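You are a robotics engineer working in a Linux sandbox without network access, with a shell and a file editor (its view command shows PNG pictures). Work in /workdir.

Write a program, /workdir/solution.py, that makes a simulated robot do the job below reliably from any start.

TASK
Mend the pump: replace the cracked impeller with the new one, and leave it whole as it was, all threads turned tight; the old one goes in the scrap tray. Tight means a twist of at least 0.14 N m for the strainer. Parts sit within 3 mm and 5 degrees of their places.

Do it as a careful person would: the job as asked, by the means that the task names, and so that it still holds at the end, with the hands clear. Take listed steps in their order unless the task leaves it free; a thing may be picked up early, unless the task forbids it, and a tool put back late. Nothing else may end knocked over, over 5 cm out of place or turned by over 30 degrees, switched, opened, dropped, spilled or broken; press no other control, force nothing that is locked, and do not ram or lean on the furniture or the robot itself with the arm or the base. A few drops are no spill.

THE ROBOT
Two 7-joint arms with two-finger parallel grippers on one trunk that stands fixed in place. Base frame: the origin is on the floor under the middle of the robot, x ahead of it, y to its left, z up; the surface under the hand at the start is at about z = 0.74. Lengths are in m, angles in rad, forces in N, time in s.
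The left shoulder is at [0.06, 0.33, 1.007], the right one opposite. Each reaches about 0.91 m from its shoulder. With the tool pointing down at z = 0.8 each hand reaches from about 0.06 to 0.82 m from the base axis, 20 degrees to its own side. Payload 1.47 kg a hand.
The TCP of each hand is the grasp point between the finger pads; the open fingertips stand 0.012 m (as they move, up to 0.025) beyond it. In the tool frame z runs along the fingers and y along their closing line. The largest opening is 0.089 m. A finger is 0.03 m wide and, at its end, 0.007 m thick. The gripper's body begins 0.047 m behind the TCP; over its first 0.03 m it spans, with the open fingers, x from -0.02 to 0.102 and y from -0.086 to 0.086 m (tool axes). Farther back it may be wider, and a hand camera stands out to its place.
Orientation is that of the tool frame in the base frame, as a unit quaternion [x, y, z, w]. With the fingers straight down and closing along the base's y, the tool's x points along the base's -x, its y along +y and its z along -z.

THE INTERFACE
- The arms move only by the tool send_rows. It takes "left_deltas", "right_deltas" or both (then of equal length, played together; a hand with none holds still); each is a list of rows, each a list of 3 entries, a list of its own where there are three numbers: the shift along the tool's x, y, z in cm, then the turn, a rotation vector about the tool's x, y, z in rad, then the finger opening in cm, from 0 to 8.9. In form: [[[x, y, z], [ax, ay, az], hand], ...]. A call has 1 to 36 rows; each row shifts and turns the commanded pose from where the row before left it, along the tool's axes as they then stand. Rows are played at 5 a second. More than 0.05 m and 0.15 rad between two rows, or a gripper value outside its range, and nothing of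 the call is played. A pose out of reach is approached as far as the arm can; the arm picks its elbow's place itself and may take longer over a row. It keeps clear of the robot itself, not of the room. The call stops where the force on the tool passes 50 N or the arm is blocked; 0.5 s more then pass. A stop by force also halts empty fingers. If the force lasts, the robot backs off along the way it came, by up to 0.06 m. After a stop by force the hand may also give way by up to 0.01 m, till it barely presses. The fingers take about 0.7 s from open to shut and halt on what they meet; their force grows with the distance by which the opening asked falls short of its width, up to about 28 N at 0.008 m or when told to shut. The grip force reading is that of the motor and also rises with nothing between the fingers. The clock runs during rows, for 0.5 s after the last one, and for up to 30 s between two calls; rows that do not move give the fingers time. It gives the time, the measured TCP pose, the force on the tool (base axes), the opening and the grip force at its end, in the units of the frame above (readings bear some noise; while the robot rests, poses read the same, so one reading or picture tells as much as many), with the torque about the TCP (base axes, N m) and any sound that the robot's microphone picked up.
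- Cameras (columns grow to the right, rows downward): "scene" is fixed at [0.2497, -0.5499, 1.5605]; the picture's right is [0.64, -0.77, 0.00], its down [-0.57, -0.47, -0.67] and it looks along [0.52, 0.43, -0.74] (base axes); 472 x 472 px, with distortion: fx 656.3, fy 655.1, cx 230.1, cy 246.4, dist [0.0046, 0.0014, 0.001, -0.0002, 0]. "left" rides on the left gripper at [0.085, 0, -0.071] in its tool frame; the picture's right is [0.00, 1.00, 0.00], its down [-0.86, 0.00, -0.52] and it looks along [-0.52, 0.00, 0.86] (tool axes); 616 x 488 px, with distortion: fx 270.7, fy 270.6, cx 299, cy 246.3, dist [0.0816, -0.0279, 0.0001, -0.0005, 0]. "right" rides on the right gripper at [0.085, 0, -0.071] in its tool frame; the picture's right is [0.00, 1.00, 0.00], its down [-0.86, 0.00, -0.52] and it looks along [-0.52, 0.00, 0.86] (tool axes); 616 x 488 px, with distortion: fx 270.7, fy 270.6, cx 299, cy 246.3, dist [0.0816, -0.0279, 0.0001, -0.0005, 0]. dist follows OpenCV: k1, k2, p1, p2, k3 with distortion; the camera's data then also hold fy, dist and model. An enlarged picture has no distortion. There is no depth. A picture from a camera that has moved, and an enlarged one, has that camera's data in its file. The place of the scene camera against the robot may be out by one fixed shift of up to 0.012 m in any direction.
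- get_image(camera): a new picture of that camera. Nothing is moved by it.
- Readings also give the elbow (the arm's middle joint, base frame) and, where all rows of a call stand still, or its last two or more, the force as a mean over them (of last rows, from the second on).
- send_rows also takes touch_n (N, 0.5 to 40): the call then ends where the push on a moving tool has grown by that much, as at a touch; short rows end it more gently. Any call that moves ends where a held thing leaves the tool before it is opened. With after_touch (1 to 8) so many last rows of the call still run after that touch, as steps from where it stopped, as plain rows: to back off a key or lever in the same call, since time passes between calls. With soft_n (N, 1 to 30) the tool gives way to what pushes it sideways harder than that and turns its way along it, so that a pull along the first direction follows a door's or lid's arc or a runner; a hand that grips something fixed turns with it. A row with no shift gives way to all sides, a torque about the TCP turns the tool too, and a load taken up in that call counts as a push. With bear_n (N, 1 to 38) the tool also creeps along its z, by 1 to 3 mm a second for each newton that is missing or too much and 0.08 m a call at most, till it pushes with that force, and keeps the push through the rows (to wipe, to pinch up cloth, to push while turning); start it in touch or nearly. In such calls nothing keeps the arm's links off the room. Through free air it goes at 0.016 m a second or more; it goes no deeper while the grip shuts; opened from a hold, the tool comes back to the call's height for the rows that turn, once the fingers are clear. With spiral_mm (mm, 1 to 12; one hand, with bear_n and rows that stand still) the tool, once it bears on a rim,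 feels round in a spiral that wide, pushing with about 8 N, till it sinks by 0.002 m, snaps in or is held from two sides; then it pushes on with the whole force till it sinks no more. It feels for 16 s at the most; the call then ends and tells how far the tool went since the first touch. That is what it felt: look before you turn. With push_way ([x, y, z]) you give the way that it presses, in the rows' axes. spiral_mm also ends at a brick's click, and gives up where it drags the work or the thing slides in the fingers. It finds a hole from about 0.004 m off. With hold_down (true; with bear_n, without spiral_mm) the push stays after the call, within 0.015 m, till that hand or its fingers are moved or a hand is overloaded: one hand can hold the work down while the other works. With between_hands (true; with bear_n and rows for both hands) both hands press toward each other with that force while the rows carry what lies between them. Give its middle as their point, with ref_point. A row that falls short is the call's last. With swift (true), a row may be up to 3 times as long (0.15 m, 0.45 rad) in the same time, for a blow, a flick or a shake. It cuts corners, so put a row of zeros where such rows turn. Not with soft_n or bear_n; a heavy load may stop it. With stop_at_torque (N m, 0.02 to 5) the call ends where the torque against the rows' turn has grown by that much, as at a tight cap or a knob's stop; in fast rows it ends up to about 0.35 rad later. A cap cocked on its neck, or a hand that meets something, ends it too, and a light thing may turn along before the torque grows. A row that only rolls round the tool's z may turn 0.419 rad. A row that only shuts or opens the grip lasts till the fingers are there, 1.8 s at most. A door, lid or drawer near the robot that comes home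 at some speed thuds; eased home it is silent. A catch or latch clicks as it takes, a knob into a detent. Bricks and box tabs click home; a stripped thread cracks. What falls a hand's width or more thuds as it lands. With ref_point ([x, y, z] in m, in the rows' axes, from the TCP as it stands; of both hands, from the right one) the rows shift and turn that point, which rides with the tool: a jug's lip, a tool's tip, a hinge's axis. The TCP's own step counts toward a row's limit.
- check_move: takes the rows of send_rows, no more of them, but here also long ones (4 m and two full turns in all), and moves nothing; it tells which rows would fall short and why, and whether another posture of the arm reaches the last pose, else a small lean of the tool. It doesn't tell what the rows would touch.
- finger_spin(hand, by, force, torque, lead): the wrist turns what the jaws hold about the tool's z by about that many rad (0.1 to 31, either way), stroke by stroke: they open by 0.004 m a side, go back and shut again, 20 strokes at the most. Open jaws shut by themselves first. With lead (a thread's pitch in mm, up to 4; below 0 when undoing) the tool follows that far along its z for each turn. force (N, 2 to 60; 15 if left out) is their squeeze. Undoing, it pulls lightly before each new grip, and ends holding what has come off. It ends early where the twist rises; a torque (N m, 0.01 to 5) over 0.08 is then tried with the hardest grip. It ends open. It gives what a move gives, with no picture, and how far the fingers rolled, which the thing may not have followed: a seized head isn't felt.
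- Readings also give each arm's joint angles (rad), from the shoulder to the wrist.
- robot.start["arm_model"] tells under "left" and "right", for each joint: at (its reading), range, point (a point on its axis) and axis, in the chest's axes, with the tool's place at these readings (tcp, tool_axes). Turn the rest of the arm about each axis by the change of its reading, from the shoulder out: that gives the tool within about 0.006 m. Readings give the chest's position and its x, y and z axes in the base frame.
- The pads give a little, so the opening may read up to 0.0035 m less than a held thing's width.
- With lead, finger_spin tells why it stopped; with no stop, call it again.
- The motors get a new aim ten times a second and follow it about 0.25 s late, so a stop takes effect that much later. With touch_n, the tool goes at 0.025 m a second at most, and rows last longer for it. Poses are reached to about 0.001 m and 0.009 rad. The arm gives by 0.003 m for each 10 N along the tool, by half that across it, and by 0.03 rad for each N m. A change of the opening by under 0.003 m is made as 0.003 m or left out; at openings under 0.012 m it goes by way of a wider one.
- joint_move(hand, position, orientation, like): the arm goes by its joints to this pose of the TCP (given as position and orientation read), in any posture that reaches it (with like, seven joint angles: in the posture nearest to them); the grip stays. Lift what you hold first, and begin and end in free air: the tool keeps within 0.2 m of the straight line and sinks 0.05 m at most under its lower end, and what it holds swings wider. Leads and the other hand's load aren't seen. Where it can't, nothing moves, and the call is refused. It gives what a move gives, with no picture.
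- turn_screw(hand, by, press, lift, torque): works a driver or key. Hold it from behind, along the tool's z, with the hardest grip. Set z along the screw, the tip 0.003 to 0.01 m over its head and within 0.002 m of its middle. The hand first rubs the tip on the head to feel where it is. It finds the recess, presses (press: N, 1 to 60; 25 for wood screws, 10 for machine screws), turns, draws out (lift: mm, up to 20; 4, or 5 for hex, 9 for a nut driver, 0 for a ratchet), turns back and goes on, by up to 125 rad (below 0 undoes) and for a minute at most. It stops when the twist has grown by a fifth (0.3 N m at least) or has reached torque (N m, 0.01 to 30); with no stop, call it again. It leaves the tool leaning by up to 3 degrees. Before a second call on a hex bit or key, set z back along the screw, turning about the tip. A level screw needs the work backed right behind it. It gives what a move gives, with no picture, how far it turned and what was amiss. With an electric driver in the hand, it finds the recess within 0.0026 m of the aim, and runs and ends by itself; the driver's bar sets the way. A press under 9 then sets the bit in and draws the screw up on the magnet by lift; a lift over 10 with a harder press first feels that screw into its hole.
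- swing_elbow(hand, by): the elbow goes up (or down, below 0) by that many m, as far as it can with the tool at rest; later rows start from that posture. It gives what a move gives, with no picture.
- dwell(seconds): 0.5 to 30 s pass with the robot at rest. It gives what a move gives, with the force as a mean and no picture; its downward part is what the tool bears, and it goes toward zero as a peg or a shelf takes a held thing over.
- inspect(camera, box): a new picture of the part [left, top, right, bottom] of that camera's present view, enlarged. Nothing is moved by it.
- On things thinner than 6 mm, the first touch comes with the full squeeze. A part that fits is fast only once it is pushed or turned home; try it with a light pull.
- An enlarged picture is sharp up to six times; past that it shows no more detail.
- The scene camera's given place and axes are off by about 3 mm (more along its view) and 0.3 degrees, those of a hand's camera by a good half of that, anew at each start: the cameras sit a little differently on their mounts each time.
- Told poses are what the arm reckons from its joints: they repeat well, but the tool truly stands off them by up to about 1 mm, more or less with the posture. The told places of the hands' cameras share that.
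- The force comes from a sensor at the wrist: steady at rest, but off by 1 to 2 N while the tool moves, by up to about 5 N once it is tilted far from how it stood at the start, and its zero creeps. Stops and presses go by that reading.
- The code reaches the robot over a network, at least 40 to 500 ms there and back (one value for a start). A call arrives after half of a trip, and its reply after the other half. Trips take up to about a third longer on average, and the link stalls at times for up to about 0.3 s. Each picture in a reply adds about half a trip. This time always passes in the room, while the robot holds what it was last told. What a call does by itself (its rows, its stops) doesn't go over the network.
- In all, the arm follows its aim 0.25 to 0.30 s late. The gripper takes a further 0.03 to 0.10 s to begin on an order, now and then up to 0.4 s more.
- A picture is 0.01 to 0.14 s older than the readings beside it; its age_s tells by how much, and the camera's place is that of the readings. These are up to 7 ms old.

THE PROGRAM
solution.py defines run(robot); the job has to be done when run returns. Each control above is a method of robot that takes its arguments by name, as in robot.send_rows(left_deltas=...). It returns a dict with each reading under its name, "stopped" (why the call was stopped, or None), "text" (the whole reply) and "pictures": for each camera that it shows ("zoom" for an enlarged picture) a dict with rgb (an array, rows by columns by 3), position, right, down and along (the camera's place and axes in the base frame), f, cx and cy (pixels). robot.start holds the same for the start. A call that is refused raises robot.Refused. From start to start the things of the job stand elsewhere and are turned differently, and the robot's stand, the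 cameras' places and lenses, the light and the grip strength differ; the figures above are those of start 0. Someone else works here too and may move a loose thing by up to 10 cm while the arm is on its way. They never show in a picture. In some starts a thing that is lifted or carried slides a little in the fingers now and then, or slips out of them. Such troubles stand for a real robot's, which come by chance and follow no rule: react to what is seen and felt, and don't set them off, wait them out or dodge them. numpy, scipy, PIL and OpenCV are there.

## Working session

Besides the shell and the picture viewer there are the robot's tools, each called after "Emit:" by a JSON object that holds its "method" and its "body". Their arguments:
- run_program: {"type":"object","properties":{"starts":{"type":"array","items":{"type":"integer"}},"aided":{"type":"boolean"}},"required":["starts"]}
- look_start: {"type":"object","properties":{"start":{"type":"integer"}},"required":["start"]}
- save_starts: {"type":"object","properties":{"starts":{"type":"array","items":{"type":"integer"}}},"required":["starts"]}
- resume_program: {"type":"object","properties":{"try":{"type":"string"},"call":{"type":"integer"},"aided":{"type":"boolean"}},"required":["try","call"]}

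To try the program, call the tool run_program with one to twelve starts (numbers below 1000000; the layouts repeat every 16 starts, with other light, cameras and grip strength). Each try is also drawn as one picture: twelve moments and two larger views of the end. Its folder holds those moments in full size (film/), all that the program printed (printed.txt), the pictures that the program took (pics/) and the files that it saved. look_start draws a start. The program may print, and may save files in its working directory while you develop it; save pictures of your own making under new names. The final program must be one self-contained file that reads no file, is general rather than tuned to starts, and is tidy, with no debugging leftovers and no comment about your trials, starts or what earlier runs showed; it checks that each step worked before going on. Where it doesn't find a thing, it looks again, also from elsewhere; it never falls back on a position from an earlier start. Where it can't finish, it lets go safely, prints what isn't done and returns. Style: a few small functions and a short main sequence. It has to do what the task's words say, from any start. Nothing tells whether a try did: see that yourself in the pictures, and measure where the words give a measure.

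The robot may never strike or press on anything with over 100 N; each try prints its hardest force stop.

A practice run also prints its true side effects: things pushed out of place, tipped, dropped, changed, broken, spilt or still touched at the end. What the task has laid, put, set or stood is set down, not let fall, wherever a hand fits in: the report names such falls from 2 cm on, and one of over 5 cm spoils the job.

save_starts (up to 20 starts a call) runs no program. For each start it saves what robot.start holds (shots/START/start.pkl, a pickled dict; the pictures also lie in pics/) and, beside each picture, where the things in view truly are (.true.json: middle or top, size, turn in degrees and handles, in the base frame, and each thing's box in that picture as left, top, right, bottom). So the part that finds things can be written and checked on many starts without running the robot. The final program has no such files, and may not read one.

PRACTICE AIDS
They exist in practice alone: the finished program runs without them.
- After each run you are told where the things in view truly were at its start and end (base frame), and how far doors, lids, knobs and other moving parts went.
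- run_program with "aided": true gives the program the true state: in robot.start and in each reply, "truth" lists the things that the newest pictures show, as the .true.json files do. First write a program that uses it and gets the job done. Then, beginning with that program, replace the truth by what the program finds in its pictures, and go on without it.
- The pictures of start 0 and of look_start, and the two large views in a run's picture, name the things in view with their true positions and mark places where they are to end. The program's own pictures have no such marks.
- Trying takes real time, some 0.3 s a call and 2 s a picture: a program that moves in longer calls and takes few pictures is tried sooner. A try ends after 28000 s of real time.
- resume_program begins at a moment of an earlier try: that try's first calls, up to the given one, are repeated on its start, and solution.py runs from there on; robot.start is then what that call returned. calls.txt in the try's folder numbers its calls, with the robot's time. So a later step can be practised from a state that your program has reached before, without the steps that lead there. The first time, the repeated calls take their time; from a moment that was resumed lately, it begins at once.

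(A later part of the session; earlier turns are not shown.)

```bash
cd /workdir && ls && cat dev/p1.py
```

```text
dev
pics
runs
shots
solution.py
start0
"""Mend the pump: take off strainer and cover, scrap the cracked impeller, fit the new one, close up.

Parts are found by colour and measured by fitting their known outlines to enlarged pictures.
Each move of a part is repeated until a picture shows the part where it belongs. A part that has
been moved or has fallen is searched for, and stood upright again where that is needed.
Lengths are in m, angles in rad, places in the base frame.
"""
from contextlib import suppress
from dataclasses import dataclass, replace
from itertools import product

import cv2
import numpy as np
from scipy import ndimage, optimize
from scipy.spatial.transform import Rotation

TABLE = 0.74
UP = np.array([0.0, 0.0, 1.0])


@dataclass(frozen=True)
class Part:
    """A round part. Heights count along its axis from its foot."""
    name: str
    colour: str
    solids: tuple       # (radius, from, to) of the cylinders that it is made of
    rims: tuple         # (radius, height) of its circular edges
    seat: float         # height of its foot when it is fitted on the pump
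    width: float        # where the fingers hold it upright
    tips: float         # height of the fingertips when they do
    lying: float        # tilt of its axis when it has fallen on its side
    marks: tuple = ()   # straight edges that repeat round it: (outward, sideways, up) of both ends
    repeats: int = 1
    loose: float = 0.0  # how far above its seat it rests before it is screwed down

    @property
    def height(self):
        return max(height for _, height in self.rims)

    @property
    def radius(self):
        return self.solids[0][0]


IMPELLER = dict(solids=((0.0181, 0, 0.003), (0.0075, 0.003, 0.023)),
                rims=((0.0181, 0), (0.0033, 0), (0.0181, 0.003), (0.0075, 0.023), (0.0033, 0.023)),
                seat=TABLE + 0.128, width=0.015, tips=0.015, lying=2.22,
                marks=tuple(((0.009, s, 0.012), (0.017, s, 0.012)) for s in (-0.001, 0.001)), repeats=6)
NEW = Part("new impeller", "white", **IMPELLER)
OLD = Part("cracked impeller", "brown", **IMPELLER)
COVER = Part("pump cover", "blue", solids=((0.0243, 0, 0.033),),
             rims=((0.0243, 0), (0.0205, 0), (0.0243, 0.033), (0.01, 0.033)),
             seat=TABLE + 0.122, width=0.048, tips=0.011, lying=np.pi / 2,
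             marks=tuple(((0.024, s, 0.008), (0.024, s, 0.015)) for s in (-0.0045, 0.0045)), repeats=8)
STRAINER = Part("strainer", "black", solids=((0.0293, 0, 0.0503), (0.0154, 0.0503, 0.0635)),
                rims=((0.0293, 0), (0.0263, 0), (0.0293, 0.013), (0.0293, 0.0503), (0.0154, 0.0635), (0.0137, 0.065)),
                seat=TABLE + 0.110, width=0.058, tips=0.0145, lying=np.pi / 2, loose=0.0065)


@dataclass
class Pose:
    """The middle of a part, the way its axis points, how well a picture agreed, and its turn about the axis."""
    centre: np.ndarray
    axis: np.ndarray
    score: float = 0.0
    twist: float = 0.0

    @property
    def tilt(self):
        return np.arccos(np.clip(self.axis[2], -1, 1))


class Failure(Exception):
    """The job cannot go on."""


class Mishap(Exception):
    """A step went wrong, and is to be tried again after a fresh look."""


# ---------------------------------------------------------------- geometry

def unit(vector):
    return vector / np.linalg.norm(vector, axis=-1, keepdims=True)


def apart(a, b):
    """The distance between two places as seen from above."""
    return np.linalg.norm(np.asarray(a)[..., :2] - np.asarray(b)[..., :2], axis=-1)


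def at_height(place, height):
    return np.array([place[0], place[1], height])


def turned(rotation_vector):
    return Rotation.from_rotvec(rotation_vector).as_matrix()


def turn_between(first, second):
    """The rotation vector from one set of axes to another, in the first."""
    return Rotation.from_matrix(first.T @ second).as_rotvec()


def wrapped(angle, period=2 * np.pi):
    return (angle + period / 2) % period - period / 2


def grid(centre, half, step):
    """Points in a level square round a centre, rows along x and columns along y."""
    ticks = np.arange(-round(half / step), round(half / step) + 1) * step
    return centre + np.stack([*np.meshgrid(ticks, ticks, indexing="ij"), np.zeros((len(ticks),) * 2)], -1)


def disc(radius):
    return cv2.getStructuringElement(cv2.MORPH_ELLIPSE, (2 * round(radius) + 1,) * 2)


def circle(pose, part, radius, height):
    """Points and tangents of a circle round a part's axis."""
    first = unit(np.cross(pose.axis, [0.3, 0.5, 0.01]))
    angles = np.linspace(0, 2 * np.pi, 16 + round(1000 * radius), endpoint=False)[:, None]
    spokes = np.cos(angles) * first + np.sin(angles) * np.cross(pose.axis, first)
    return pose.centre + (height - part.height / 2) * pose.axis + radius * spokes, np.cross(pose.axis, spokes)


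def segment(start, end):
    return np.linspace(start, end, 10), np.tile(unit(end - start), (10, 1))


def hull(part, pose):
    """Points on all rims of a part."""
    return np.concatenate([circle(pose, part, *rim)[0] for rim in part.rims])


def ground(part, pose):
    """The height of a part's lowest point."""
    return hull(part, pose)[:, 2].min()


def resting(part, place, level):
    """The poses in which a part can rest at a place on a surface: upright, upside down or on its side."""
    side = turned([0, part.lying, 0]) @ UP
    axes = [UP, -UP] + [turned(angle * UP) @ side for angle in np.linspace(0, 2 * np.pi, 36, endpoint=False)]
    return [Pose(at_height(place, level - ground(part, Pose(0 * UP, axis))), axis) for axis in axes]


def fingertip(opening):
    """How far the fingertips stand beyond the TCP."""
    return np.interp(opening, (0.02, 0.048, 0.07, 0.089), (0.025, 0.023, 0.019, 0.0125))


def gripper_boxes(opening):
    """Pads, fingers, knuckles and palm in the tool frame, each as its spans along x, y and z."""
    gap, tip = opening / 2 - 0.002, fingertip(opening) + 0.002
    links = ((0.0165, 0.012, 0.0, 0.016), (0.0165, 0.019, 0.014, 0.045), (0.018, 0.04, 0.045, 0.08))
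    return [((-x, x), sorted((side * gap, side * (gap + y))), (tip - top, tip - low))
            for x, y, low, top in links for side in (-1, 1)] + [((-0.02, 0.024), (-0.06, 0.06), (-0.09, -0.047))]


def hand_shape(opening):
    """Points all through the gripper, its camera and the wrist, in the tool frame."""
    camera, wrist = ((0.02, 0.104), (-0.02, 0.02), (-0.11, -0.055)), ((-0.06, 0.045), (-0.05, 0.05), (-0.25, -0.095))
    spans = [[np.linspace(low, high, int((high - low) / 0.012) + 2) for low, high in box]
             for box in gripper_boxes(opening) + [camera, wrist]]
    return np.concatenate([np.stack(np.meshgrid(*span), -1).reshape(-1, 3) for span in spans])


# ---------------------------------------------------------------- seeing

class View:
    """A picture with its camera's geometry, sorted into colours by comparing it with the table top."""

    def __init__(self, picture, table_rgb=None, shift=0.0, fingers=()):
        self.picture, self.rgb = picture, picture["rgb"].astype(np.float32)
        self.eye = np.array(picture["position"]) + shift
        self.axes = np.array([picture[name] for name in ("right", "down", "along")])
        self.clear = np.ones(self.rgb.shape[:2], np.float32)
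        for corners in fingers:
            self.paint(self.clear, corners, 0)
        self.table_rgb = self.table_colour() if table_rgb is None else table_rgb
        smooth = cv2.GaussianBlur(self.rgb, (0, 0), 0.8)
        red, green, blue = np.log((smooth + 3) / (self.table_rgb + 3)).transpose(2, 0, 1)
        warm, cold, light = red - green, blue - green, green
        grey = (np.abs(warm + 0.1) < 0.17) & (cold > 0.14) & (cold < 0.55)
        blue = (warm < -0.3) & (cold > 0.4)
        masks = {"table": (np.abs(warm) < 0.09) & (cold > -0.35) & (cold < 0.13) & (np.abs(light) < 0.45),
                 "white": grey & (light > -0.55),
                 "black": (light < -0.65) & (warm < 0.25) & ~blue & ((cold > 0) | (light < -1.5)),
                 "brown": (light < -0.4) & (np.abs(warm) < 0.3) & (cold < -0.15),
                 "blue": blue,
                 "red": warm > 0.55}
        self.masks = {name: mask * self.clear for name, mask in masks.items()}

    def table_colour(self):
        """The commonest warm colour on the table ahead of the robot."""
        rgb = self.sample(self.rgb, grid(np.array([0.5, 0, TABLE]), 0.25, 0.01)).reshape(-1, 3)
        return np.median(rgb[(rgb[:, 0] > 1.35 * rgb[:, 2]) & (rgb[:, 0] < 1.5 * rgb[:, 1]) & (rgb[:, 1] > 60)], 0)

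    def project(self, points):
        p = self.picture
        x, y, z = np.moveaxis((points - self.eye) @ self.axes.T, -1, 0)
        x, y = x / np.maximum(z, 1e-3), y / np.maximum(z, 1e-3)
        k1, k2 = p.get("dist", (0, 0))[:2]
        r2 = np.minimum(x * x + y * y, 2.5)
        scale = 1 + k1 * r2 + k2 * r2 * r2
        return np.stack([p["cx"] + p["f"] * x * scale, p["cy"] + p.get("fy", p["f"]) * y * scale], -1)

    def sample(self, image, points):
        """What an image of this view shows at a 2D array of points; 0 outside it."""
        return cv2.remap(image, self.project(points).astype(np.float32), None, cv2.INTER_LINEAR)

    def paint(self, image, corners, value):
        pixels = np.clip(self.project(corners), -5000, 5000).round().astype(np.int32)
        cv2.fillConvexPoly(image, cv2.convexHull(pixels), value)

    def edges(self, blur):
        """Edge strength, 0 to 1, times cosine and sine of twice the edge's direction."""
        smooth = cv2.GaussianBlur(np.sqrt(self.rgb + 8), (0, 0), blur)
        gx, gy = cv2.Sobel(smooth, -1, 1, 0), cv2.Sobel(smooth, -1, 0, 1)
        xx, yy, xy = (gx * gx).sum(2), (gy * gy).sum(2), (gx * gy).sum(2)
        scale = np.sqrt(xx + yy + 1e-9) * (np.sqrt(xx + yy) + 2.0 / np.hypot(blur, 1.5))
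        return np.dstack([xx - yy, 2 * xy]) * (self.clear / scale)[..., None]

    def agreement(self, edges, points, tangents, shifts):
        """How well the picture's edges follow the model's, for each shift of the model."""
        dx, dy = (self.project(points + 1e-4 * tangents) - self.project(points)).T
        twice = 2 * np.arctan2(dx, -dy)
        moved = points + shifts.reshape(-1, 1, 3)
        found = self.sample(edges, moved)
        seen = np.maximum(self.sample(self.clear, moved).sum(1), 0.6 * len(points))
        return (found[..., 0] @ np.cos(twice) + found[..., 1] @ np.sin(twice)) / seen


def unhidden(curves, pose, part, eye):
    """The points and tangents of those curves that the part itself leaves in sight."""
    points, tangents = (np.concatenate(column) for column in zip(*curves))
    path = points[:, None] + np.arange(0.001, 0.07, 0.001)[:, None] * unit(eye - points)[:, None] - pose.centre
    along = path @ pose.axis
    across, height = np.sqrt(np.abs((path ** 2).sum(-1) - along ** 2)), along + part.height / 2
    hidden = sum((across < r - 3e-4) & (height > low) & (height < high - 1e-4) for r, low, high in part.solids).any(1)
    return points[~hidden], tangents[~hidden]


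def outline(pose, part, eye):
    """The edges that a part shows to an eye: its rims and the flanks of its cylinders."""
    curves = [circle(pose, part, *rim) for rim in part.rims]
    sight = eye - pose.centre
    toward = sight - (sight @ pose.axis) * pose.axis
    for radius, low, high in part.solids:
        if high - low > 0.005 and np.linalg.norm(toward) > radius:
            angle = np.arccos(radius / np.linalg.norm(toward))
            for side in (turned(sign * angle * pose.axis) @ unit(toward) for sign in (-1, 1)):
                ends = [pose.centre + radius * side + (h - part.height / 2) * pose.axis for h in (low, high)]
                curves.append(segment(*ends))
    return unhidden(curves, pose, part, eye)


def coloured(view, pose, part):
    """The share of a part's silhouette that has its colour."""
    inside = np.zeros_like(view.clear)
    for radius, *heights in part.solids:
        view.paint(inside, np.concatenate([circle(pose, part, radius, h)[0] for h in heights]), 1)
    return (view.masks[part.colour] * inside).sum() / max((view.clear * inside).sum(), 1)


def refine(view, edges, part, pose, step):
    """The pose nearby, in all five of its freedoms, that agrees best with the edges."""
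    points, tangents = outline(pose, part, view.eye)
    first = unit(np.cross(pose.axis, [0.3, 0.5, 0.01]))
    shifts = step * np.array([view.axes[0], view.axes[1], 3 * unit(pose.centre - view.eye)])
    turns = step / 0.015 * np.array([first, np.cross(pose.axis, first)])

    def cost(change):
        turn = turned(change[3:] @ turns)
        moved = pose.centre + (points - pose.centre) @ turn.T
        return 0.002 * np.abs(change[2:]).sum() - view.agreement(edges, moved, tangents @ turn.T, change[:3] @ shifts)[0]

    options = {"initial_simplex": np.eye(6, 5, -1), "xatol": 0.1, "fatol": 0.002, "maxfev": 250}
    best = optimize.minimize(cost, np.zeros(5), method="Nelder-Mead", options=options)
    return Pose(pose.centre + best.x[:3] @ shifts, turned(best.x[3:] @ turns) @ pose.axis, -best.fun)


def fit(view, part, guesses, spread):
    """Of the guessed poses, each shifted level by up to spread and refined, the one that suits the picture best."""
    pixel, coarse = (guesses[0].centre - view.eye) @ view.axes[2] / view.picture["f"], part.radius / 32
    edges, shifts = view.edges(max(1.0, coarse / pixel)), grid(np.zeros(3), spread, 2 * coarse).reshape(-1, 3)
    found = []
    for guess in guesses:
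        scores = view.agreement(edges, *outline(guess, part, view.eye), shifts)
        found.append(Pose(guess.centre + shifts[scores.argmax()], guess.axis, scores.max()))
    for step, count in ((coarse, 12), (0.0005, 5), (0.00025, 3)):
        edges = view.edges(max(1.0, step / pixel))
        found = [refine(view, edges, part, pose, step) for pose in sorted(found, key=lambda pose: -pose.score)[:count]]
    for pose in found:
        pose.score *= min(1.0, coloured(view, pose, part) / 0.5)
    return max(found, key=lambda pose: pose.score)


def twist(view, pose, part):
    """How an upright part is turned about its axis, as told by its vanes or windows."""
    edges, foot = view.edges(1.5), pose.centre - part.height / 2 * pose.axis
    angles = np.linspace(0, 2 * np.pi / part.repeats, 60, endpoint=False)
    scores = []
    for angle in angles:
        turns = [turned((angle + 2 * np.pi * k / part.repeats) * UP) for k in range(part.repeats)]
        curves = [segment(foot + turn @ a, foot + turn @ b) for turn in turns for a, b in part.marks]
        points, tangents = unhidden(curves, pose, part, view.eye)
        scores.append(view.agreement(edges, points, tangents, np.zeros(3))[0] if len(points) else 0)
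    return angles[np.argmax(scores)]


def patches(view, part, level):
    """Where the view shows a patch like a part on that level, with a rank: higher with bare table round it."""
    size = part.radius / 0.003
    points = grid(np.array([0.6, 0, level + part.height / 2]), 0.6, 0.003)

    def share(colour, radius):
        return cv2.filter2D(view.sample(view.masks[colour], points), -1, disc(radius) / disc(radius).sum())

    rank = share(part.colour, size) - 1.3 * share(part.colour, 2.2 * size)
    peaks = (rank == ndimage.maximum_filter(rank, round(2 * size))) & (rank > 0.15)
    return zip((rank + 0.5 * share("table", 3 * size))[peaks], points[peaks])
```

```bash
cd /workdir && sed -n 1,420p dev/p2.py
```

```text
class Camera:
    """One of the robot's cameras; hand is the hand that it rides on."""

    def __init__(self, robot, name, hand=None):
        self.robot, self.name, self.hand = robot, name, hand
        self.offset, self.table_rgb = np.zeros(3), None
        self.last = self.view_of(robot.start["pictures"][name])
        self.table_rgb = self.last.table_rgb

    def view_of(self, picture):
        if self.hand is None:
            return View(picture, self.table_rgb)
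        position, axes = self.hand.position, self.hand.axes
        fingers = [position + np.array(list(product(*box))) @ axes.T for box in gripper_boxes(self.hand.gap)]
        return View(picture, self.table_rgb, axes @ self.offset, fingers)

    def look(self):
        self.last = self.view_of(self.robot.get_image(camera=self.name)["pictures"][self.name])
        return self.last

    def enlarge(self, point, half):
        """An enlarged view of what lies within half of a point in the last view."""
        size = np.array(self.last.clear.shape[::-1])
        depth = max((point - self.last.eye) @ self.last.axes[2], 0.05)
        span = size * np.clip(2 * half * self.last.picture["f"] / depth / size[1], 1 / 6, 0.8)
        corner = np.clip(self.last.project(point) - span / 2, 0, size - span)
        box = [int(value) for value in (*corner, *(corner + span))]
        return self.view_of(self.robot.inspect(camera=self.name, box=box)["pictures"]["zoom"])


# ---------------------------------------------------------------- moving

SHUT, OPEN = 0.0, 0.089
REACH = 0.642           # from shoulder to wrist
CLEAR = TABLE + 0.22    # a height of the TCP at which the hand is above the work
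THREAD = 2.0            # the pitch of the strainer's thread, in mm


def pointing_down(yaw, pitch=0.0):
    """Tool axes; a pitch turns the fingers about their closing line and raises the camera."""
    return turned(yaw * UP) @ np.diag([-1.0, 1.0, -1.0]) @ turned([0, pitch, 0])


def lean_of(axes):
    """The rotation, about a level axis, that takes the fingers from straight down to where they point."""
    return np.cross(axes[:, 2], UP) / np.sinc(np.arccos(np.clip(-axes[2, 2], -1, 1)) / np.pi)


def yaw_of(axes):
    x, y, _ = turned(-lean_of(axes)) @ axes[:, 1]
    return np.arctan2(-x, y)


def pitch_for(axis):
    """The pitch of the tool that stands a part upright whose axis is given in the tool frame."""
    return np.arctan2(axis[0], -axis[2])


class Hand:
    """One arm with its gripper and camera; load is the part that it holds, hold its pose in the tool frame."""

    def __init__(self, robot, side):
        self.robot, self.side, self.sign = robot, side, 1 if side == "left" else -1
        self.shoulder = np.array([0.06, 0.33 * self.sign, 1.007])
        self.opening, self.load, self.hold = OPEN, None, None
        self.read(robot.start)
        self.camera = Camera(robot, side, self)

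    def read(self, reply):
        self.position = np.array(reply[self.side + "_position"])
        self.axes = Rotation.from_quat(reply[self.side + "_orientation"]).as_matrix()
        self.gap = reply[self.side + "_opening"]
        self.wrist = reply[self.side + "_joint angles"][6]
        return reply["stopped"] or ""

    def heading(self, position):
        x, y, _ = position - self.shoulder
        return np.arctan2(y, x)

    def facing(self, position, roll, pitch=0.0):
        """Tool axes with the wrist rolled so far round from where the camera faces the shoulder."""
        return pointing_down(self.heading(position) + self.sign * roll, pitch)

    def roll(self, position, axes):
        """The reverse of facing. The wrist's end stops lie on both sides of roll 0."""
        return self.sign * (yaw_of(axes) - self.heading(position)) % (2 * np.pi)

    def leaning(self, position, axes):
        """The axes, leant away from the shoulder as little as brings the tool into reach of a place."""
        outward = turned(0.02 * unit(np.cross(position - self.shoulder, UP)))
        for _ in range(35):
            arm = position - 0.247 * axes[:, 2] - self.shoulder
            along = arm @ axes[:, 2]
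            if np.hypot(np.linalg.norm(arm - along * axes[:, 2]) - 0.076, along) <= REACH:
                break
            axes = outward @ axes
        return axes

    def send(self, rows, **options):
        """Play rows and tell why they were stopped. Raises a mishap when the load is gone."""
        rows = [[(100 * shift).tolist(), turn.tolist(), round(100 * self.opening, 2)] for shift, turn in rows]
        stopped = ""
        while rows and not stopped:
            stopped = self.read(self.robot.send_rows(**{self.side + "_deltas": rows[:36]}, **options))
            rows = rows[36:]
            if self.load and (self.gap < 0.5 * self.load.width or "left the tool" in stopped):
                part, self.load = self.load, None
                raise Mishap(f"the {part.name} slipped out of the fingers")
        return stopped

    def line(self, position, axes, step):
        """Places and tool axes along a straight line, with the wrist rolling the way that its stops allow."""
        roll = self.wrist + np.pi + wrapped(self.roll(self.position, self.axes) - self.wrist - np.pi)
        yaw = self.sign * (self.roll(position, axes) - roll) + self.heading(position) - self.heading(self.position)
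        if abs(wrapped(yaw)) < 0.1 and apart(position, self.position) < 0.03:
            yaw = wrapped(yaw)
        first, last = lean_of(self.axes), lean_of(axes)
        turn = abs(yaw) + np.linalg.norm(last - first)
        count = 2 + int(max(np.linalg.norm(position - self.position) / step, turn / 0.12))
        leans, yaws = np.linspace(first, last, count), yaw_of(self.axes) + np.linspace(0, yaw, count)
        return np.linspace(self.position, position, count), [turned(a) @ pointing_down(b) for a, b in zip(leans, yaws)]

    def rows(self, places, frames):
        """The rows that lead through these poses, leaning where the reach needs it."""
        rows, frame = [], self.axes
        for start, goal, axes in zip([self.position, *places[1:]], places[1:], frames[1:]):
            turn = turn_between(frame, self.leaning(goal, axes))
            count = 1 + int(max(np.linalg.norm(goal - start) / 0.03, np.linalg.norm(turn) / 0.14))
            for _ in range(count):
                rows.append((frame.T @ (goal - start) / count, turn / count))
                frame = frame @ turned(turn / count)
        return rows

    def follow(self, places, frames):
        """Go along a path through free air."""
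        stopped = self.send(self.rows(places, frames))
        if stopped or np.linalg.norm(places[-1] - self.position) > 0.012:
            raise Mishap(f"the {self.side} hand did not get to {places[-1].round(3)}: {stopped or 'out of reach'}")

    def feel(self, position, axes, step=0.003, touch_n=4, **options):
        """Go slowly to a pose, and tell whether something was touched on the way."""
        return bool(self.send(self.rows(*self.line(position, axes, step)), touch_n=touch_n, **options))

    def rise(self, height):
        if self.position[2] < height - 0.003:
            self.follow(*self.line(at_height(self.position, height), self.axes, 0.006 if self.load else 0.02))

    def wait(self, rows=1, **options):
        self.send([(np.zeros(3), np.zeros(3))] * rows, **options)

    def set_opening(self, opening):
        self.opening = min(opening, OPEN)
        self.wait()

    def release(self):
        self.load = None
        self.set_opening(self.gap + 0.022)

    def note_hold(self, pose, axes):
        """Note the pose of a part between the fingers, which stand with these axes and centre it."""
        centre, pitch = axes.T @ (pose.centre - self.position), pitch_for(axes.T @ pose.axis)
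        self.hold = Pose(centre * (1, 0, 1), pointing_down(0, pitch).T @ UP, twist=pose.twist - yaw_of(self.axes))

    def spin(self, angle, **options):
        """Turn the strainer stroke by stroke, and tell why that stopped."""
        lead = np.sign(angle) * THREAD
        stopped = self.read(self.robot.finger_spin(hand=self.side, by=angle, lead=lead, force=20, **options))
        self.opening = self.gap
        return stopped

    def straighten(self):
        """Bring the arm into its plain posture, elbow up, with the tool where it is."""
        like = [-self.sign * self.heading(self.position), -0.25, 0, 1.95, 0, 1.45, -2.3]
        turn = Rotation.from_matrix(self.facing(self.position, 0.8)).as_quat()
        with suppress(self.robot.Refused):
            self.read(self.robot.joint_move(hand=self.side, position=self.position.tolist(),
                                            orientation=turn.tolist(), like=like))


# ---------------------------------------------------------------- the bench

CELL = 0.005
CELLS = grid(np.array([0.6, 0.0, TABLE]), 0.65, CELL)
DECK = 0.1              # the height of the top of the pump's body
PUMP_SHAPE = ((0.088, 0.08), (0.062, DECK), (0.031, 0.11), (0.026, 0.128), (0.006, 0.148))    # (radius, height)
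CLUTTER = 0.075         # the height that unknown things on the table are taken to have
TRAY_FLOOR, TRAY_RIM = 0.004, 0.024


def cell(points):
    """The rows and columns of the cells under points."""
    index = np.clip(((points - CELLS[0, 0]) / CELL).round().astype(int), 0, len(CELLS) - 1)
    return index[..., 0], index[..., 1]


def widened(cells, by):
    return (cv2.dilate if by > 0 else cv2.erode)(np.float32(cells), disc(abs(by) / CELL))


def bare_table(view):
    """The cells in which a view shows the bare table top."""
    bare = view.sample(view.masks["table"], CELLS) > 0.5
    return widened(widened(widened(bare, -CELL), 2 * CELL), -CELL) > 0


@dataclass
class Tray:
    centre: np.ndarray
    yaw: float = 0.0
    sides: tuple = (0.0, 0.0)

    def depth(self, points):
        """How far inside the tray's outline points lie."""
        return (np.divide(self.sides, 2) - np.abs((points - self.centre) @ turned(self.yaw * UP))[..., :2]).min(-1)


@dataclass
class Option:
    """A pose for a hand, with the opening that it needs there and its merit."""
    hand: Hand
    position: np.ndarray
    axes: np.ndarray
    opening: float
    merit: float

    def resembles(self, other):
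        return (other is not None and self.hand is other.hand and apart(self.position, other.position) < 0.02
                and np.linalg.norm(turn_between(self.axes, other.axes)) < 0.4)


class Bench:
    """The robot's hands and cameras, and what they have found out about the things on the table."""

    def __init__(self, robot):
        self.hands = [Hand(robot, "left"), Hand(robot, "right")]
        self.cameras = [hand.camera for hand in self.hands] + [Camera(robot, "scene")]
        self.bare = np.any([bare_table(camera.last) for camera in self.cameras], 0)
        self.pump = self.fitter = self.choice = None
        self.tray, self.tight = Tray(np.zeros(3)), False
        self.poses, self.twists, self.failed = {}, {}, []

    def look(self, camera):
        self.bare |= bare_table(camera.look())
        return camera.last

    def survey(self):
        return [self.look(camera) for camera in self.cameras]

    def holder(self):
        return next((hand for hand in self.hands if hand.load), None)

    def nearest(self, place):
        return min(self.hands, key=lambda hand: apart(hand.shoulder, place))

    def on_pump(self, pose):
        return apart(pose.centre, self.pump) < 0.012 and pose.tilt < 0.3

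    def seated(self, part):
        return Pose(at_height(self.pump, part.seat + part.height / 2), UP)

    def heights(self, but=None):
        """How high things may stand over the table in each cell, except for the part but."""
        if self.pump is None:
            return np.full(self.bare.shape, STRAINER.seat + STRAINER.height - TABLE)
        card = np.clip(CLUTTER + 3 * (CELLS[..., 0] - self.pump[0] - 0.1), CLUTTER, 0.27)
        in_tray = self.tray.depth(CELLS)
        heights = np.where(in_tray > -0.012, TRAY_RIM * (in_tray < 0.008), card * ~self.bare)
        shapes = [(self.pump, radius, height) for radius, height in PUMP_SHAPE]
        for part, pose in self.poses.items():
            points = hull(part, pose)
            radius = apart(points, pose.centre).max()
            heights[(apart(CELLS, pose.centre) < radius + 0.015) & (in_tray < -0.012)] = 0
            if part is not but:
                shapes.append((pose.centre, radius, points[:, 2].max() - TABLE))
        return np.max([heights] + [height * (apart(CELLS, at) < radius) for at, radius, height in shapes], 0)

    def choose(self, options, but=None):
        """The option that is best for its merit, the room round the hand and not having failed before."""
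        heights, shapes = self.heights(but), {size: hand_shape(size) for size in {o.opening for o in options}}
        maps = np.array([widened(heights, steps * CELL) for steps in range(-3, 7)])

        def worth(option):
            points = option.position + shapes[option.opening] @ option.axes.T
            cleared = (maps[(..., *cell(points))] <= np.maximum(points[:, 2] - TABLE, 0)).all(1).sum()
            room = np.interp(cleared, (0, 4, 6, 10), (-0.1, -0.02, 0, 0.008))
            return option.merit + room - 0.04 * sum(map(option.resembles, self.failed))

        self.choice = max(options, key=worth)
        return self.choice

    def cross(self, hand, position, axes):
        """Take a hand to a place, or as far above it as clears the things there. A load is carried low."""
        shape, (margin, floor, slope, step) = hand_shape(max(hand.gap, hand.opening)), (0.03, 0.06, 0.5, 0.025)
        if hand.load:
            shape, (margin, floor, slope, step) = np.vstack([shape, hull(hand.load, hand.hold)]), (0.018, 0.012, 1.5, 0.015)
        tops = TABLE + np.maximum(widened(self.heights(), margin), floor) + margin
        places, frames = hand.line(position, axes, step)
        offsets = shape @ np.transpose(frames, (0, 2, 1))
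        needs = (tops[cell(places[:, None] + offsets)] - offsets[..., 2]).max(1)
        needs[[0, -1]] = np.maximum(needs, places[:, 2])[[0, -1]]
        places[:, 2] = (needs - slope * apart(places[:, None], places)).max(1)
        hand.rise(places[0, 2])
        hand.follow(places, frames)

    def travel(self, hand, position, axes):
        """Cross to a place once the other hand is out of the way."""
        for other in self.hands:
            home = np.array([0.30, 0.36 * other.sign, 1.12])
            if other is not hand and apart(other.position, home) > 0.02:
                self.cross(other, home, other.facing(home, 0.5))
        self.cross(hand, position, axes)

    def visit(self, hand, position, axes):
        """Travel to a place and come right down to it."""
        if apart(hand.position, position) > 0.015 or np.linalg.norm(turn_between(hand.axes, axes)) > 0.2:
            self.travel(hand, position, axes)
        if hand.feel(position, axes, 0.005, 6):
            raise Mishap(f"the {hand.side} hand met something on its way down")


# ---------------------------------------------------------------- finding

SURE = 0.45             # the least score of a fit that is believed


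def viewpoints(bench):
    """Look from where the hands are, then from one place after another; yields after each look."""
    for hand in bench.hands:
        hand.rise(CLEAR)
    yield bench.survey()
    middle = np.array([0.55, 0.0, TABLE]) if bench.pump is None else bench.pump
    stops = ((-0.18, 0.0, 0.9), (-0.04, 0.14, 3.9), (-0.1, 0.3, 0.5), (-0.25, 0.1, 3.1))
    for hand, (x, y, roll) in product(sorted(bench.hands, key=lambda hand: apart(hand.shoulder, middle)), stops):
        place = middle + (x, y * hand.sign, 0.32)
        with suppress(Mishap):
            bench.travel(hand, place, hand.facing(place, roll))
        yield bench.survey()


def slide_to(view, part, pose, level):
    """The pose moved along the line of sight till the part rests at that level."""
    sight = pose.centre - view.eye
    return replace(pose, centre=pose.centre + sight * (level - ground(part, pose)) / sight[2])


def spot(bench, part, surfaces):
    """The best fit of a part among the patches of its colour; surfaces gives the cells for each level."""
    found = [(rank, place, level, camera) for camera, level in product(bench.cameras, surfaces)
             for rank, place in patches(camera.last, part, level) if surfaces[level][cell(place)]]
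    best = None
    for _, place, level, camera in sorted(found, key=lambda patch: -patch[0])[:7]:
        view = camera.enlarge(place, 3.2 * part.radius)
        pose = slide_to(view, part, fit(view, part, resting(part, place, level), 1.4 * part.radius), level)
        if pose.score > (best.score if best else SURE) and surfaces[level][cell(pose.centre)]:
            best = pose
            if best.score > SURE + 0.17:
                break
    return best


def over(part, pose):
    """Where the TCP stands for a close look at a part."""
    return pose.centre + (np.hypot(part.radius, part.height / 2) + 0.032) * UP


def measure(bench, hand, part, expected):
    """Take a close look at a part that is expected in a pose, and note its true pose."""
    bench.poses.pop(part, None)
    bench.look(hand.camera)
    view = hand.camera.enlarge(expected.centre, part.radius + 0.025)
    guesses = [Pose(expected.centre + lift * UP, expected.axis) for lift in (-0.004, 0, 0.004, 0.008)]
    pose = fit(view, part, guesses + resting(part, expected.centre, ground(part, expected)), 0.025)
    if pose.score < SURE:
        raise Mishap(f"the {part.name} is not where it was thought to be")
    if pose.tilt < 0.15:
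        pose.axis = UP
    level = TABLE + TRAY_FLOOR * (bench.tray.depth(pose.centre) > 0)
    if ground(part, pose) < level + 0.006:
        pose = slide_to(view, part, pose, level)
    pose.twist = twist(view, pose, part) if part.marks and pose.tilt == 0 else 0.0
    bench.poses[part] = pose
    return pose


def find_pump(bench):
    """Find the pump by its strainer. Two looks from opposite sides also tell the camera's error."""
    for _ in viewpoints(bench):
        pose = spot(bench, STRAINER, {STRAINER.seat: apart(CELLS, (0.55, 0)) < 0.4})
        if pose is None or pose.tilt > 0.3:
            continue
        hand, looks = bench.nearest(pose.centre), []
        with suppress(Mishap):
            for roll in (np.pi / 2, np.pi / 2, 3 * np.pi / 2):
                place = at_height(pose.centre, STRAINER.seat + STRAINER.height / 2)
                bench.visit(hand, over(STRAINER, Pose(place, UP)), hand.facing(place, roll))
                pose = measure(bench, hand, STRAINER, Pose(place, UP))
                looks.append(pose.centre)
            middle = np.mean(looks[1:], 0)
            bench.pump, bench.fitter = at_height(middle, TABLE), hand
            bench.poses = {part: bench.seated(part) for part in (STRAINER, COVER, OLD)}
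            hand.camera.offset = hand.axes.T @ (bench.poses[STRAINER].centre - at_height(looks[2], middle[2]))
            return
    raise Failure("the pump was not found")


def surfaces_for(bench, part, but):
    """The cells in which a part may lie, for the table, the pump's body and its own seat; none at the place but."""
    from_pump, allowed = apart(CELLS, bench.pump), apart(CELLS, but) > 0.025
    table = (widened(widened(bench.bare, 0.06), -0.05) > 0) | (from_pump < 0.15)
    return {TABLE: allowed & table & (from_pump > 0.04) & (from_pump < 0.6),
            TABLE + DECK: allowed & (from_pump > 0.025) & (from_pump < 0.075),
            part.seat: allowed & (from_pump < 0.025)}


def find(bench, part):
    """Where a part is. When that is not known it is searched for, and a find is checked from right above."""
    if part in bench.poses:
        return bench.poses[part]
```

```bash
cd /workdir && sed -n '421,$p' dev/p2.py; cat dev/drops.py dev/build.sh dev/lg.sh; ls dev
```

```text
    pose = None
    for _ in viewpoints(bench):
        if pose := spot(bench, part, surfaces_for(bench, part, but=pose.centre if pose else (0, 0))):
            bench.poses[part] = pose
            plan = best_grasp(bench, part, bench.fitter)
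            with suppress(Mishap):
                plan.hand.opening = plan.opening
                bench.travel(plan.hand, over(part, pose), plan.axes)
                return measure(bench, plan.hand, part, pose)
            bench.poses.pop(part, None)
    raise Failure(f"the {part.name} was not found")


def tray_in(bench, view):
    """The scrap tray, if the view shows all or most of it."""
    red = (view.sample(view.masks["red"], CELLS + 0.014 * UP) > 0.5) & (apart(CELLS, bench.pump) > 0.06)
    labels, count = ndimage.label(widened(widened(red, -CELL), CELL))
    for label in range(1, count + 1):
        points = CELLS[labels == label]
        centre, sides, angle = cv2.minAreaRect(np.float32(points[:, :2]))
        if 0.075 < min(sides) < 0.125 and 0.095 < max(sides) < 0.14 and len(points) * CELL ** 2 > 0.005:
            return Tray(at_height(centre, TABLE + TRAY_FLOOR), np.radians(angle), sides)
    return None


def find_tray(bench):
    for views in viewpoints(bench):
        for view in views:
            if tray := tray_in(bench, view):
                bench.tray = tray
                return
    raise Failure("the scrap tray was not found")


def has_slid(hand):
    """Look at the load; where it has plainly slid or swung in the fingers, note how they hold it now."""
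    part, held = hand.load, Pose(hand.position + hand.axes @ hand.hold.centre, hand.axes @ hand.hold.axis)
    hand.camera.look()
    view = hand.camera.enlarge(held.centre - 0.01 * UP, part.radius + 0.025)
    swings = [turned(angle * hand.axes[:, 1]) @ held.axis for angle in np.linspace(-1.5, 1.5, 13)]
    pose = fit(view, part, [Pose(held.centre - drop * UP, axis) for drop in (0.005, 0.015, 0.025) for axis in swings], 0.015)
    if pose.score < max(SURE, fit(view, part, [held], 0.002).score + 0.08):
        return False
    print(f"the {part.name} has slid in the fingers")
    hand.note_hold(replace(pose, twist=hand.hold.twist + yaw_of(hand.axes)), hand.axes)
    return True


# ---------------------------------------------------------------- handling

PITCHES = (-0.44, 1.0)  # how far the tool may be pitched either way close to the table
ROLLS = np.arange(0.5, 5.8, 0.2)
TIGHT = 0.22            # N m


def grasp(hand, part, pose, axes):
    """The option of taking a part with these tool axes. A hold from which it can be stood upright has merit."""
    floor, pitch = ground(part, pose), pitch_for(axes.T @ pose.axis)
    width, tips = (part.width, part.tips) if abs(pitch) < 0.2 else (2 * part.radius, max(0.003, pose.centre[2] - floor - 0.02))
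    drop = np.abs(axes[2]) @ (0.015, width / 2 + 0.02, fingertip(width))
    position = at_height(pose.centre - 0.015 * axes[:, 2], floor + tips + drop)
    merit = -0.03 * (abs(pitch) + max(PITCHES[0] - pitch, 0)) - 0.3 * abs(axes[2, 1])
    return Option(hand, position, axes, min(width + 0.024, OPEN), merit)


def best_grasp(bench, part, wanted):
    """The best way to take a part; the wanted hand is preferred."""
    options, pose = [], bench.poses[part]
    for hand in [bench.fitter] if bench.on_pump(pose) else bench.hands:
        along = hand.roll(pose.centre, pointing_down(np.arctan2(pose.axis[1], pose.axis[0])))
        rolls = ROLLS if abs(pose.axis[2]) > 0.95 else [(along + half) % (2 * np.pi) for half in (0, np.pi)]
        for roll, pitch in product(np.clip(rolls, 0.25, 2 * np.pi - 0.25), (PITCHES[0], 0, -PITCHES[0])):
            plain = hand.facing(pose.centre, roll, pitch)
            option = grasp(hand, part, pose, hand.leaning(pose.centre + 0.04 * UP, plain))
            lean = np.linalg.norm(turn_between(plain, option.axes))
            option.merit += 0.012 * (hand is wanted) - 0.1 * lean - 0.001 * abs(roll - 0.9)
            options.append(option)
    return bench.choose(options, but=part)


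def approach(bench, part, wanted):
    """Bring an open hand right over a part, until a close look agrees with the plan; returns the grasp."""
    pose = find(bench, part)
    for _ in range(4):
        plan = best_grasp(bench, part, wanted)
        plan.hand.opening = plan.opening
        bench.visit(plan.hand, over(part, pose), plan.axes)
        expected, pose = pose, measure(bench, plan.hand, part, pose)
        if np.linalg.norm(pose.centre - expected.centre) < 0.004 and pose.axis @ expected.axis > 0.99:
            break
    if is_seated(bench, part, 0.005):
        pose.centre = bench.seated(part).centre
    return grasp(plan.hand, part, pose, plan.axes)


def pick(bench, part, wanted):
    """Take a part, unscrewing it if need be, and lift it off."""
    plan = approach(bench, part, wanted)
    hand, pose = plan.hand, bench.poses.pop(part)
    if hand.feel(plan.position, plan.axes) and hand.position[2] > plan.position[2] + 0.005:
        raise Mishap(f"the fingers met something on their way down to the {part.name}")
    hand.note_hold(pose, plan.axes)
    if bench.on_pump(pose):
        bench.twists.setdefault(part.seat, pose.twist)
    stuck = part is STRAINER and bench.on_pump(pose) and not any("come off" in hand.spin(-25) for _ in range(4))
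    hand.set_opening(SHUT)
    if stuck or not 0.6 * part.width < hand.gap < 2 * part.radius + 0.005:
        hand.release()
        raise Mishap(f"the {part.name} could not be taken")
    hand.load = part
    hand.rise(hand.position[2] + 0.04)
    has_slid(hand)


def placing(hand, foot, axes):
    """Where the TCP is when, with these tool axes, the load rests at a place."""
    return foot - ground(hand.load, Pose(0 * UP, axes @ hand.hold.axis)) * UP - axes @ hand.hold.centre


def best_placing(bench, hand, foot, pitch):
    """The best way to put the load down at a place, with the tool pitched that much."""
    options, liked = [], 2.0 if pitch > 0.5 else np.clip(hand.roll(hand.position, hand.axes), 0.7, 5.6)
    for roll in ROLLS:
        plain = hand.facing(foot, roll, pitch)
        axes = hand.leaning(foot + 0.06 * UP, plain)
        merit = -0.1 * np.linalg.norm(turn_between(plain, axes)) - 0.004 * abs(roll - liked)
        options.append(Option(hand, placing(hand, foot, axes), axes, min(hand.gap + 0.022, OPEN), merit))
    return bench.choose(options)


def let_go(bench, hand, part, pose):
    """Release a part, which should then have this pose, and look how it has come to rest."""
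    hand.release()
    hand.rise(over(part, pose)[2])
    measure(bench, hand, part, pose)


def put_down(bench, hand, foot, plan):
    """Lower the load till it is felt to rest, and let go."""
    hand.feel(plan.position - 0.02 * UP, plan.axes, 0.002, 3)
    let_go(bench, hand, hand.load, Pose(foot + hand.load.height / 2 * UP, UP))


def set_aside(bench, hand, taker=None):
    """Stand the load, as nearly upright as can be, on a free patch that the next hand to take it reaches."""
    pitch = np.clip(pitch_for(hand.hold.axis), *PITCHES)
    room = np.minimum(ndimage.distance_transform_edt(bench.heights() == 0) * CELL, 0.08 + 0.06 * abs(pitch))
    strain = sum(np.maximum(np.abs(apart(CELLS, one.shoulder) - 0.47) - 0.16, 0) for one in (hand, taker or bench.fitter))
    worth = room - strain - 0.1 * (apart(CELLS, hand.position) + np.abs(CELLS[..., 0] - bench.pump[0] + 0.12))
    foot = CELLS.reshape(-1, 3)[worth.argmax()]
    plan = best_placing(bench, hand, foot, pitch)
    bench.travel(hand, plan.position, plan.axes)
    put_down(bench, hand, foot, plan)


def scrap(bench, hand):
    """Put the load in the scrap tray, or where the hand that reaches the tray can take it over."""
    foot = bench.tray.centre
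    plan = best_placing(bench, hand, foot, 0)
    if hand is not bench.nearest(foot) and np.linalg.norm(lean_of(plan.axes)) > 0.15:
        return set_aside(bench, hand, bench.nearest(foot))
    bench.travel(hand, plan.position, plan.axes)
    if bare_table(hand.camera.look())[bench.tray.depth(CELLS) > 0.005].mean() > 0.04:
        print("the scrap tray has been moved")
        return find_tray(bench)
    put_down(bench, hand, foot, plan)


def mount(bench, hand):
    """Lower the load onto the pump, turned as the part there was, or put it down for a better hold."""
    part, pitch = hand.load, pitch_for(hand.hold.axis)
    if hand is not bench.fitter or abs(pitch) > 0.06:
        return set_aside(bench, hand)
    yaw = yaw_of(hand.facing(bench.pump, 1.1))
    if part.marks:
        yaw += wrapped(bench.twists[part.seat] - hand.hold.twist - yaw, 2 * np.pi / part.repeats)
    axes = pointing_down(yaw, pitch)
    position = placing(hand, at_height(bench.pump, part.seat + part.loose), axes)
    bench.travel(hand, position, axes)
    if has_slid(hand):
        return
    hand.feel(at_height(position, hand.position[2]), axes)
    hand.feel(position - (part.loose + 0.003) * UP, axes, 0.001, 8, soft_n=1)
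    if hand.position[2] > position[2] + part.loose + 0.003:
        hand.wait(10, bear_n=5, spiral_mm=4)
    if hand.position[2] > position[2] + 0.012:
        return set_aside(bench, hand)
    let_go(bench, hand, part, bench.seated(part))


def is_seated(bench, part, play=0.0025):
    pose = find(bench, part)
    return pose.tilt == 0 and np.linalg.norm(pose.centre - bench.seated(part).centre) < play


def screw_on(bench, hand):
    """Mount the strainer and, once it sits on its thread, turn it till it is tight."""
    bench.tight = False
    mount(bench, hand)
    if hand.load or not is_seated(bench, STRAINER, 2 * STRAINER.loose):
        return
    pose = bench.poses[STRAINER]
    plan = grasp(hand, STRAINER, pose, hand.facing(bench.pump, np.pi))
    bench.visit(hand, plan.position, plan.axes)
    bench.tight = any("torque asked for" in hand.spin(25, torque=TIGHT) for _ in range(3))
    let_go(bench, hand, STRAINER, bench.seated(STRAINER))


def bring(bench, part, put, done, wanted):
    """Take a part and put it somewhere, again and again until done() says that it is there."""
    bench.failed = []
    for _ in range(14):
        try:
            if not bench.holder():
                if done():
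                    return
                pick(bench, part, wanted)
            put(bench, bench.holder())
        except Mishap as mishap:
            print(f"{mishap}; trying again")
            bench.failed.append(bench.choice)
            bench.poses.pop(part, None)
    if bench.holder() or not done():
        raise Failure(f"the {part.name} could not be put in its place")


# ---------------------------------------------------------------- the job

def get_ready(bench):
    for hand in bench.hands:
        hand.straighten()
    find_pump(bench)
    find_tray(bench)


def take_off(bench, part):
    bring(bench, part, set_aside, lambda: apart(find(bench, part).centre, bench.pump) > 0.12, bench.fitter)


def throw_out(bench, part):
    bring(bench, part, scrap, lambda: bench.tray.depth(find(bench, part).centre) > 0.015, bench.nearest(bench.tray.centre))


def put_on(bench, part):
    bring(bench, part, mount, lambda: is_seated(bench, part), bench.fitter)


def close_up(bench, part):
    bring(bench, part, screw_on, lambda: bench.tight and is_seated(bench, part), bench.fitter)


def withdraw(bench, errors):
    """Put down whatever is still held, and lift the hands clear."""
    for hand in bench.hands:
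        with suppress(*errors):
            if hand.load:
                set_aside(bench, hand, hand)
        with suppress(*errors):
            hand.rise(CLEAR + 0.04)


def run(robot):
    bench, errors = Bench(robot), (Failure, Mishap, robot.Refused)
    steps = [("find the pump and the tray", get_ready),
             ("take off the strainer", take_off, STRAINER),
             ("take off the cover", take_off, COVER),
             ("scrap the cracked impeller", throw_out, OLD),
             ("fit the new impeller", put_on, NEW),
             ("put the cover back", put_on, COVER),
             ("screw the strainer on", close_up, STRAINER)]
    try:
        while steps:
            _, action, *parts = steps[0]
            action(bench, *parts)
            steps.pop(0)
        print("The pump is mended.")
    except errors as error:
        print(f"Stopped, as {error}. Not done: {', '.join(step[0] for step in steps)}.")
    withdraw(bench, errors)


# ======== development only: my own test drops ========
_rng = {}
_send = Hand.send
def _dropping(self, rows, **options):
    if 'r' not in _rng: _rng['r'] = np.random.default_rng(int(abs(np.sum(self.robot.start['right_position'])) * 1e5) + SEED); _rng['n'] = 0
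    if self.load and not options and len(rows) > 2 and _rng['n'] < MAXDROPS:
        hits = np.flatnonzero(_rng['r'].random(len(rows)) < P_DROP)
        if len(hits):
            i = hits[0]; _rng['n'] += 1
            rr = [[(100 * a).tolist(), b.tolist(), 0.0] for a, b in rows[:i + 2]][-36:] if i < 34 else None
            if rr:
                for r in rr[i:]: r[2] = round(min(100 * self.gap + 1.0, 8.9), 2)
                self.read(self.robot.send_rows(**{self.side + "_deltas": rr}))
                _w('INJECTED DROP')
                _send(self, [(np.zeros(3), np.zeros(3))])
                rest = rows[i + 2:]
                return _send(self, rest) if rest else ''
    return _send(self, rows, **options)
Hand.send = _dropping
SEED, P_DROP, MAXDROPS = 2, 0.03, 4
cd /workdir; if [ "$1" = final ]; then cat dev/p1.py dev/p2.py > solution.py; else cat dev/p1.py dev/p2.py dev/shim.py $1 > solution.py; fi; python3 -c "import ast;ast.parse(open('solution.py').read())"; wc -l solution.py
# usage: lg.sh run pattern before after
grep -m${5:-1} -B$3 -A$4 "$2" runs/$1/log.txt | sed 's/F=\[[^]]*\] //;s/gf=[^ ]* //;s/axis=/ax=/;s/stopped in row//' | cut -c1-${W:-185}
build.sh
calib.py
col.py
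drops.py
e1.py
e2.py
e3.py
e4.py
e5.py
e6.py
geo.py
lg.sh
lib.py
m.png
m2.png
mont.py
off.py
p1.py
p1_v1.py
p2.py
p2_v1.py
scenes0.png
scenes1.png
scores.py
shim.py
slides.py
t1.py
t2.py
t3.py
t4.py
t5.py
t6.py
t7.py
t8.py
t9.py
```

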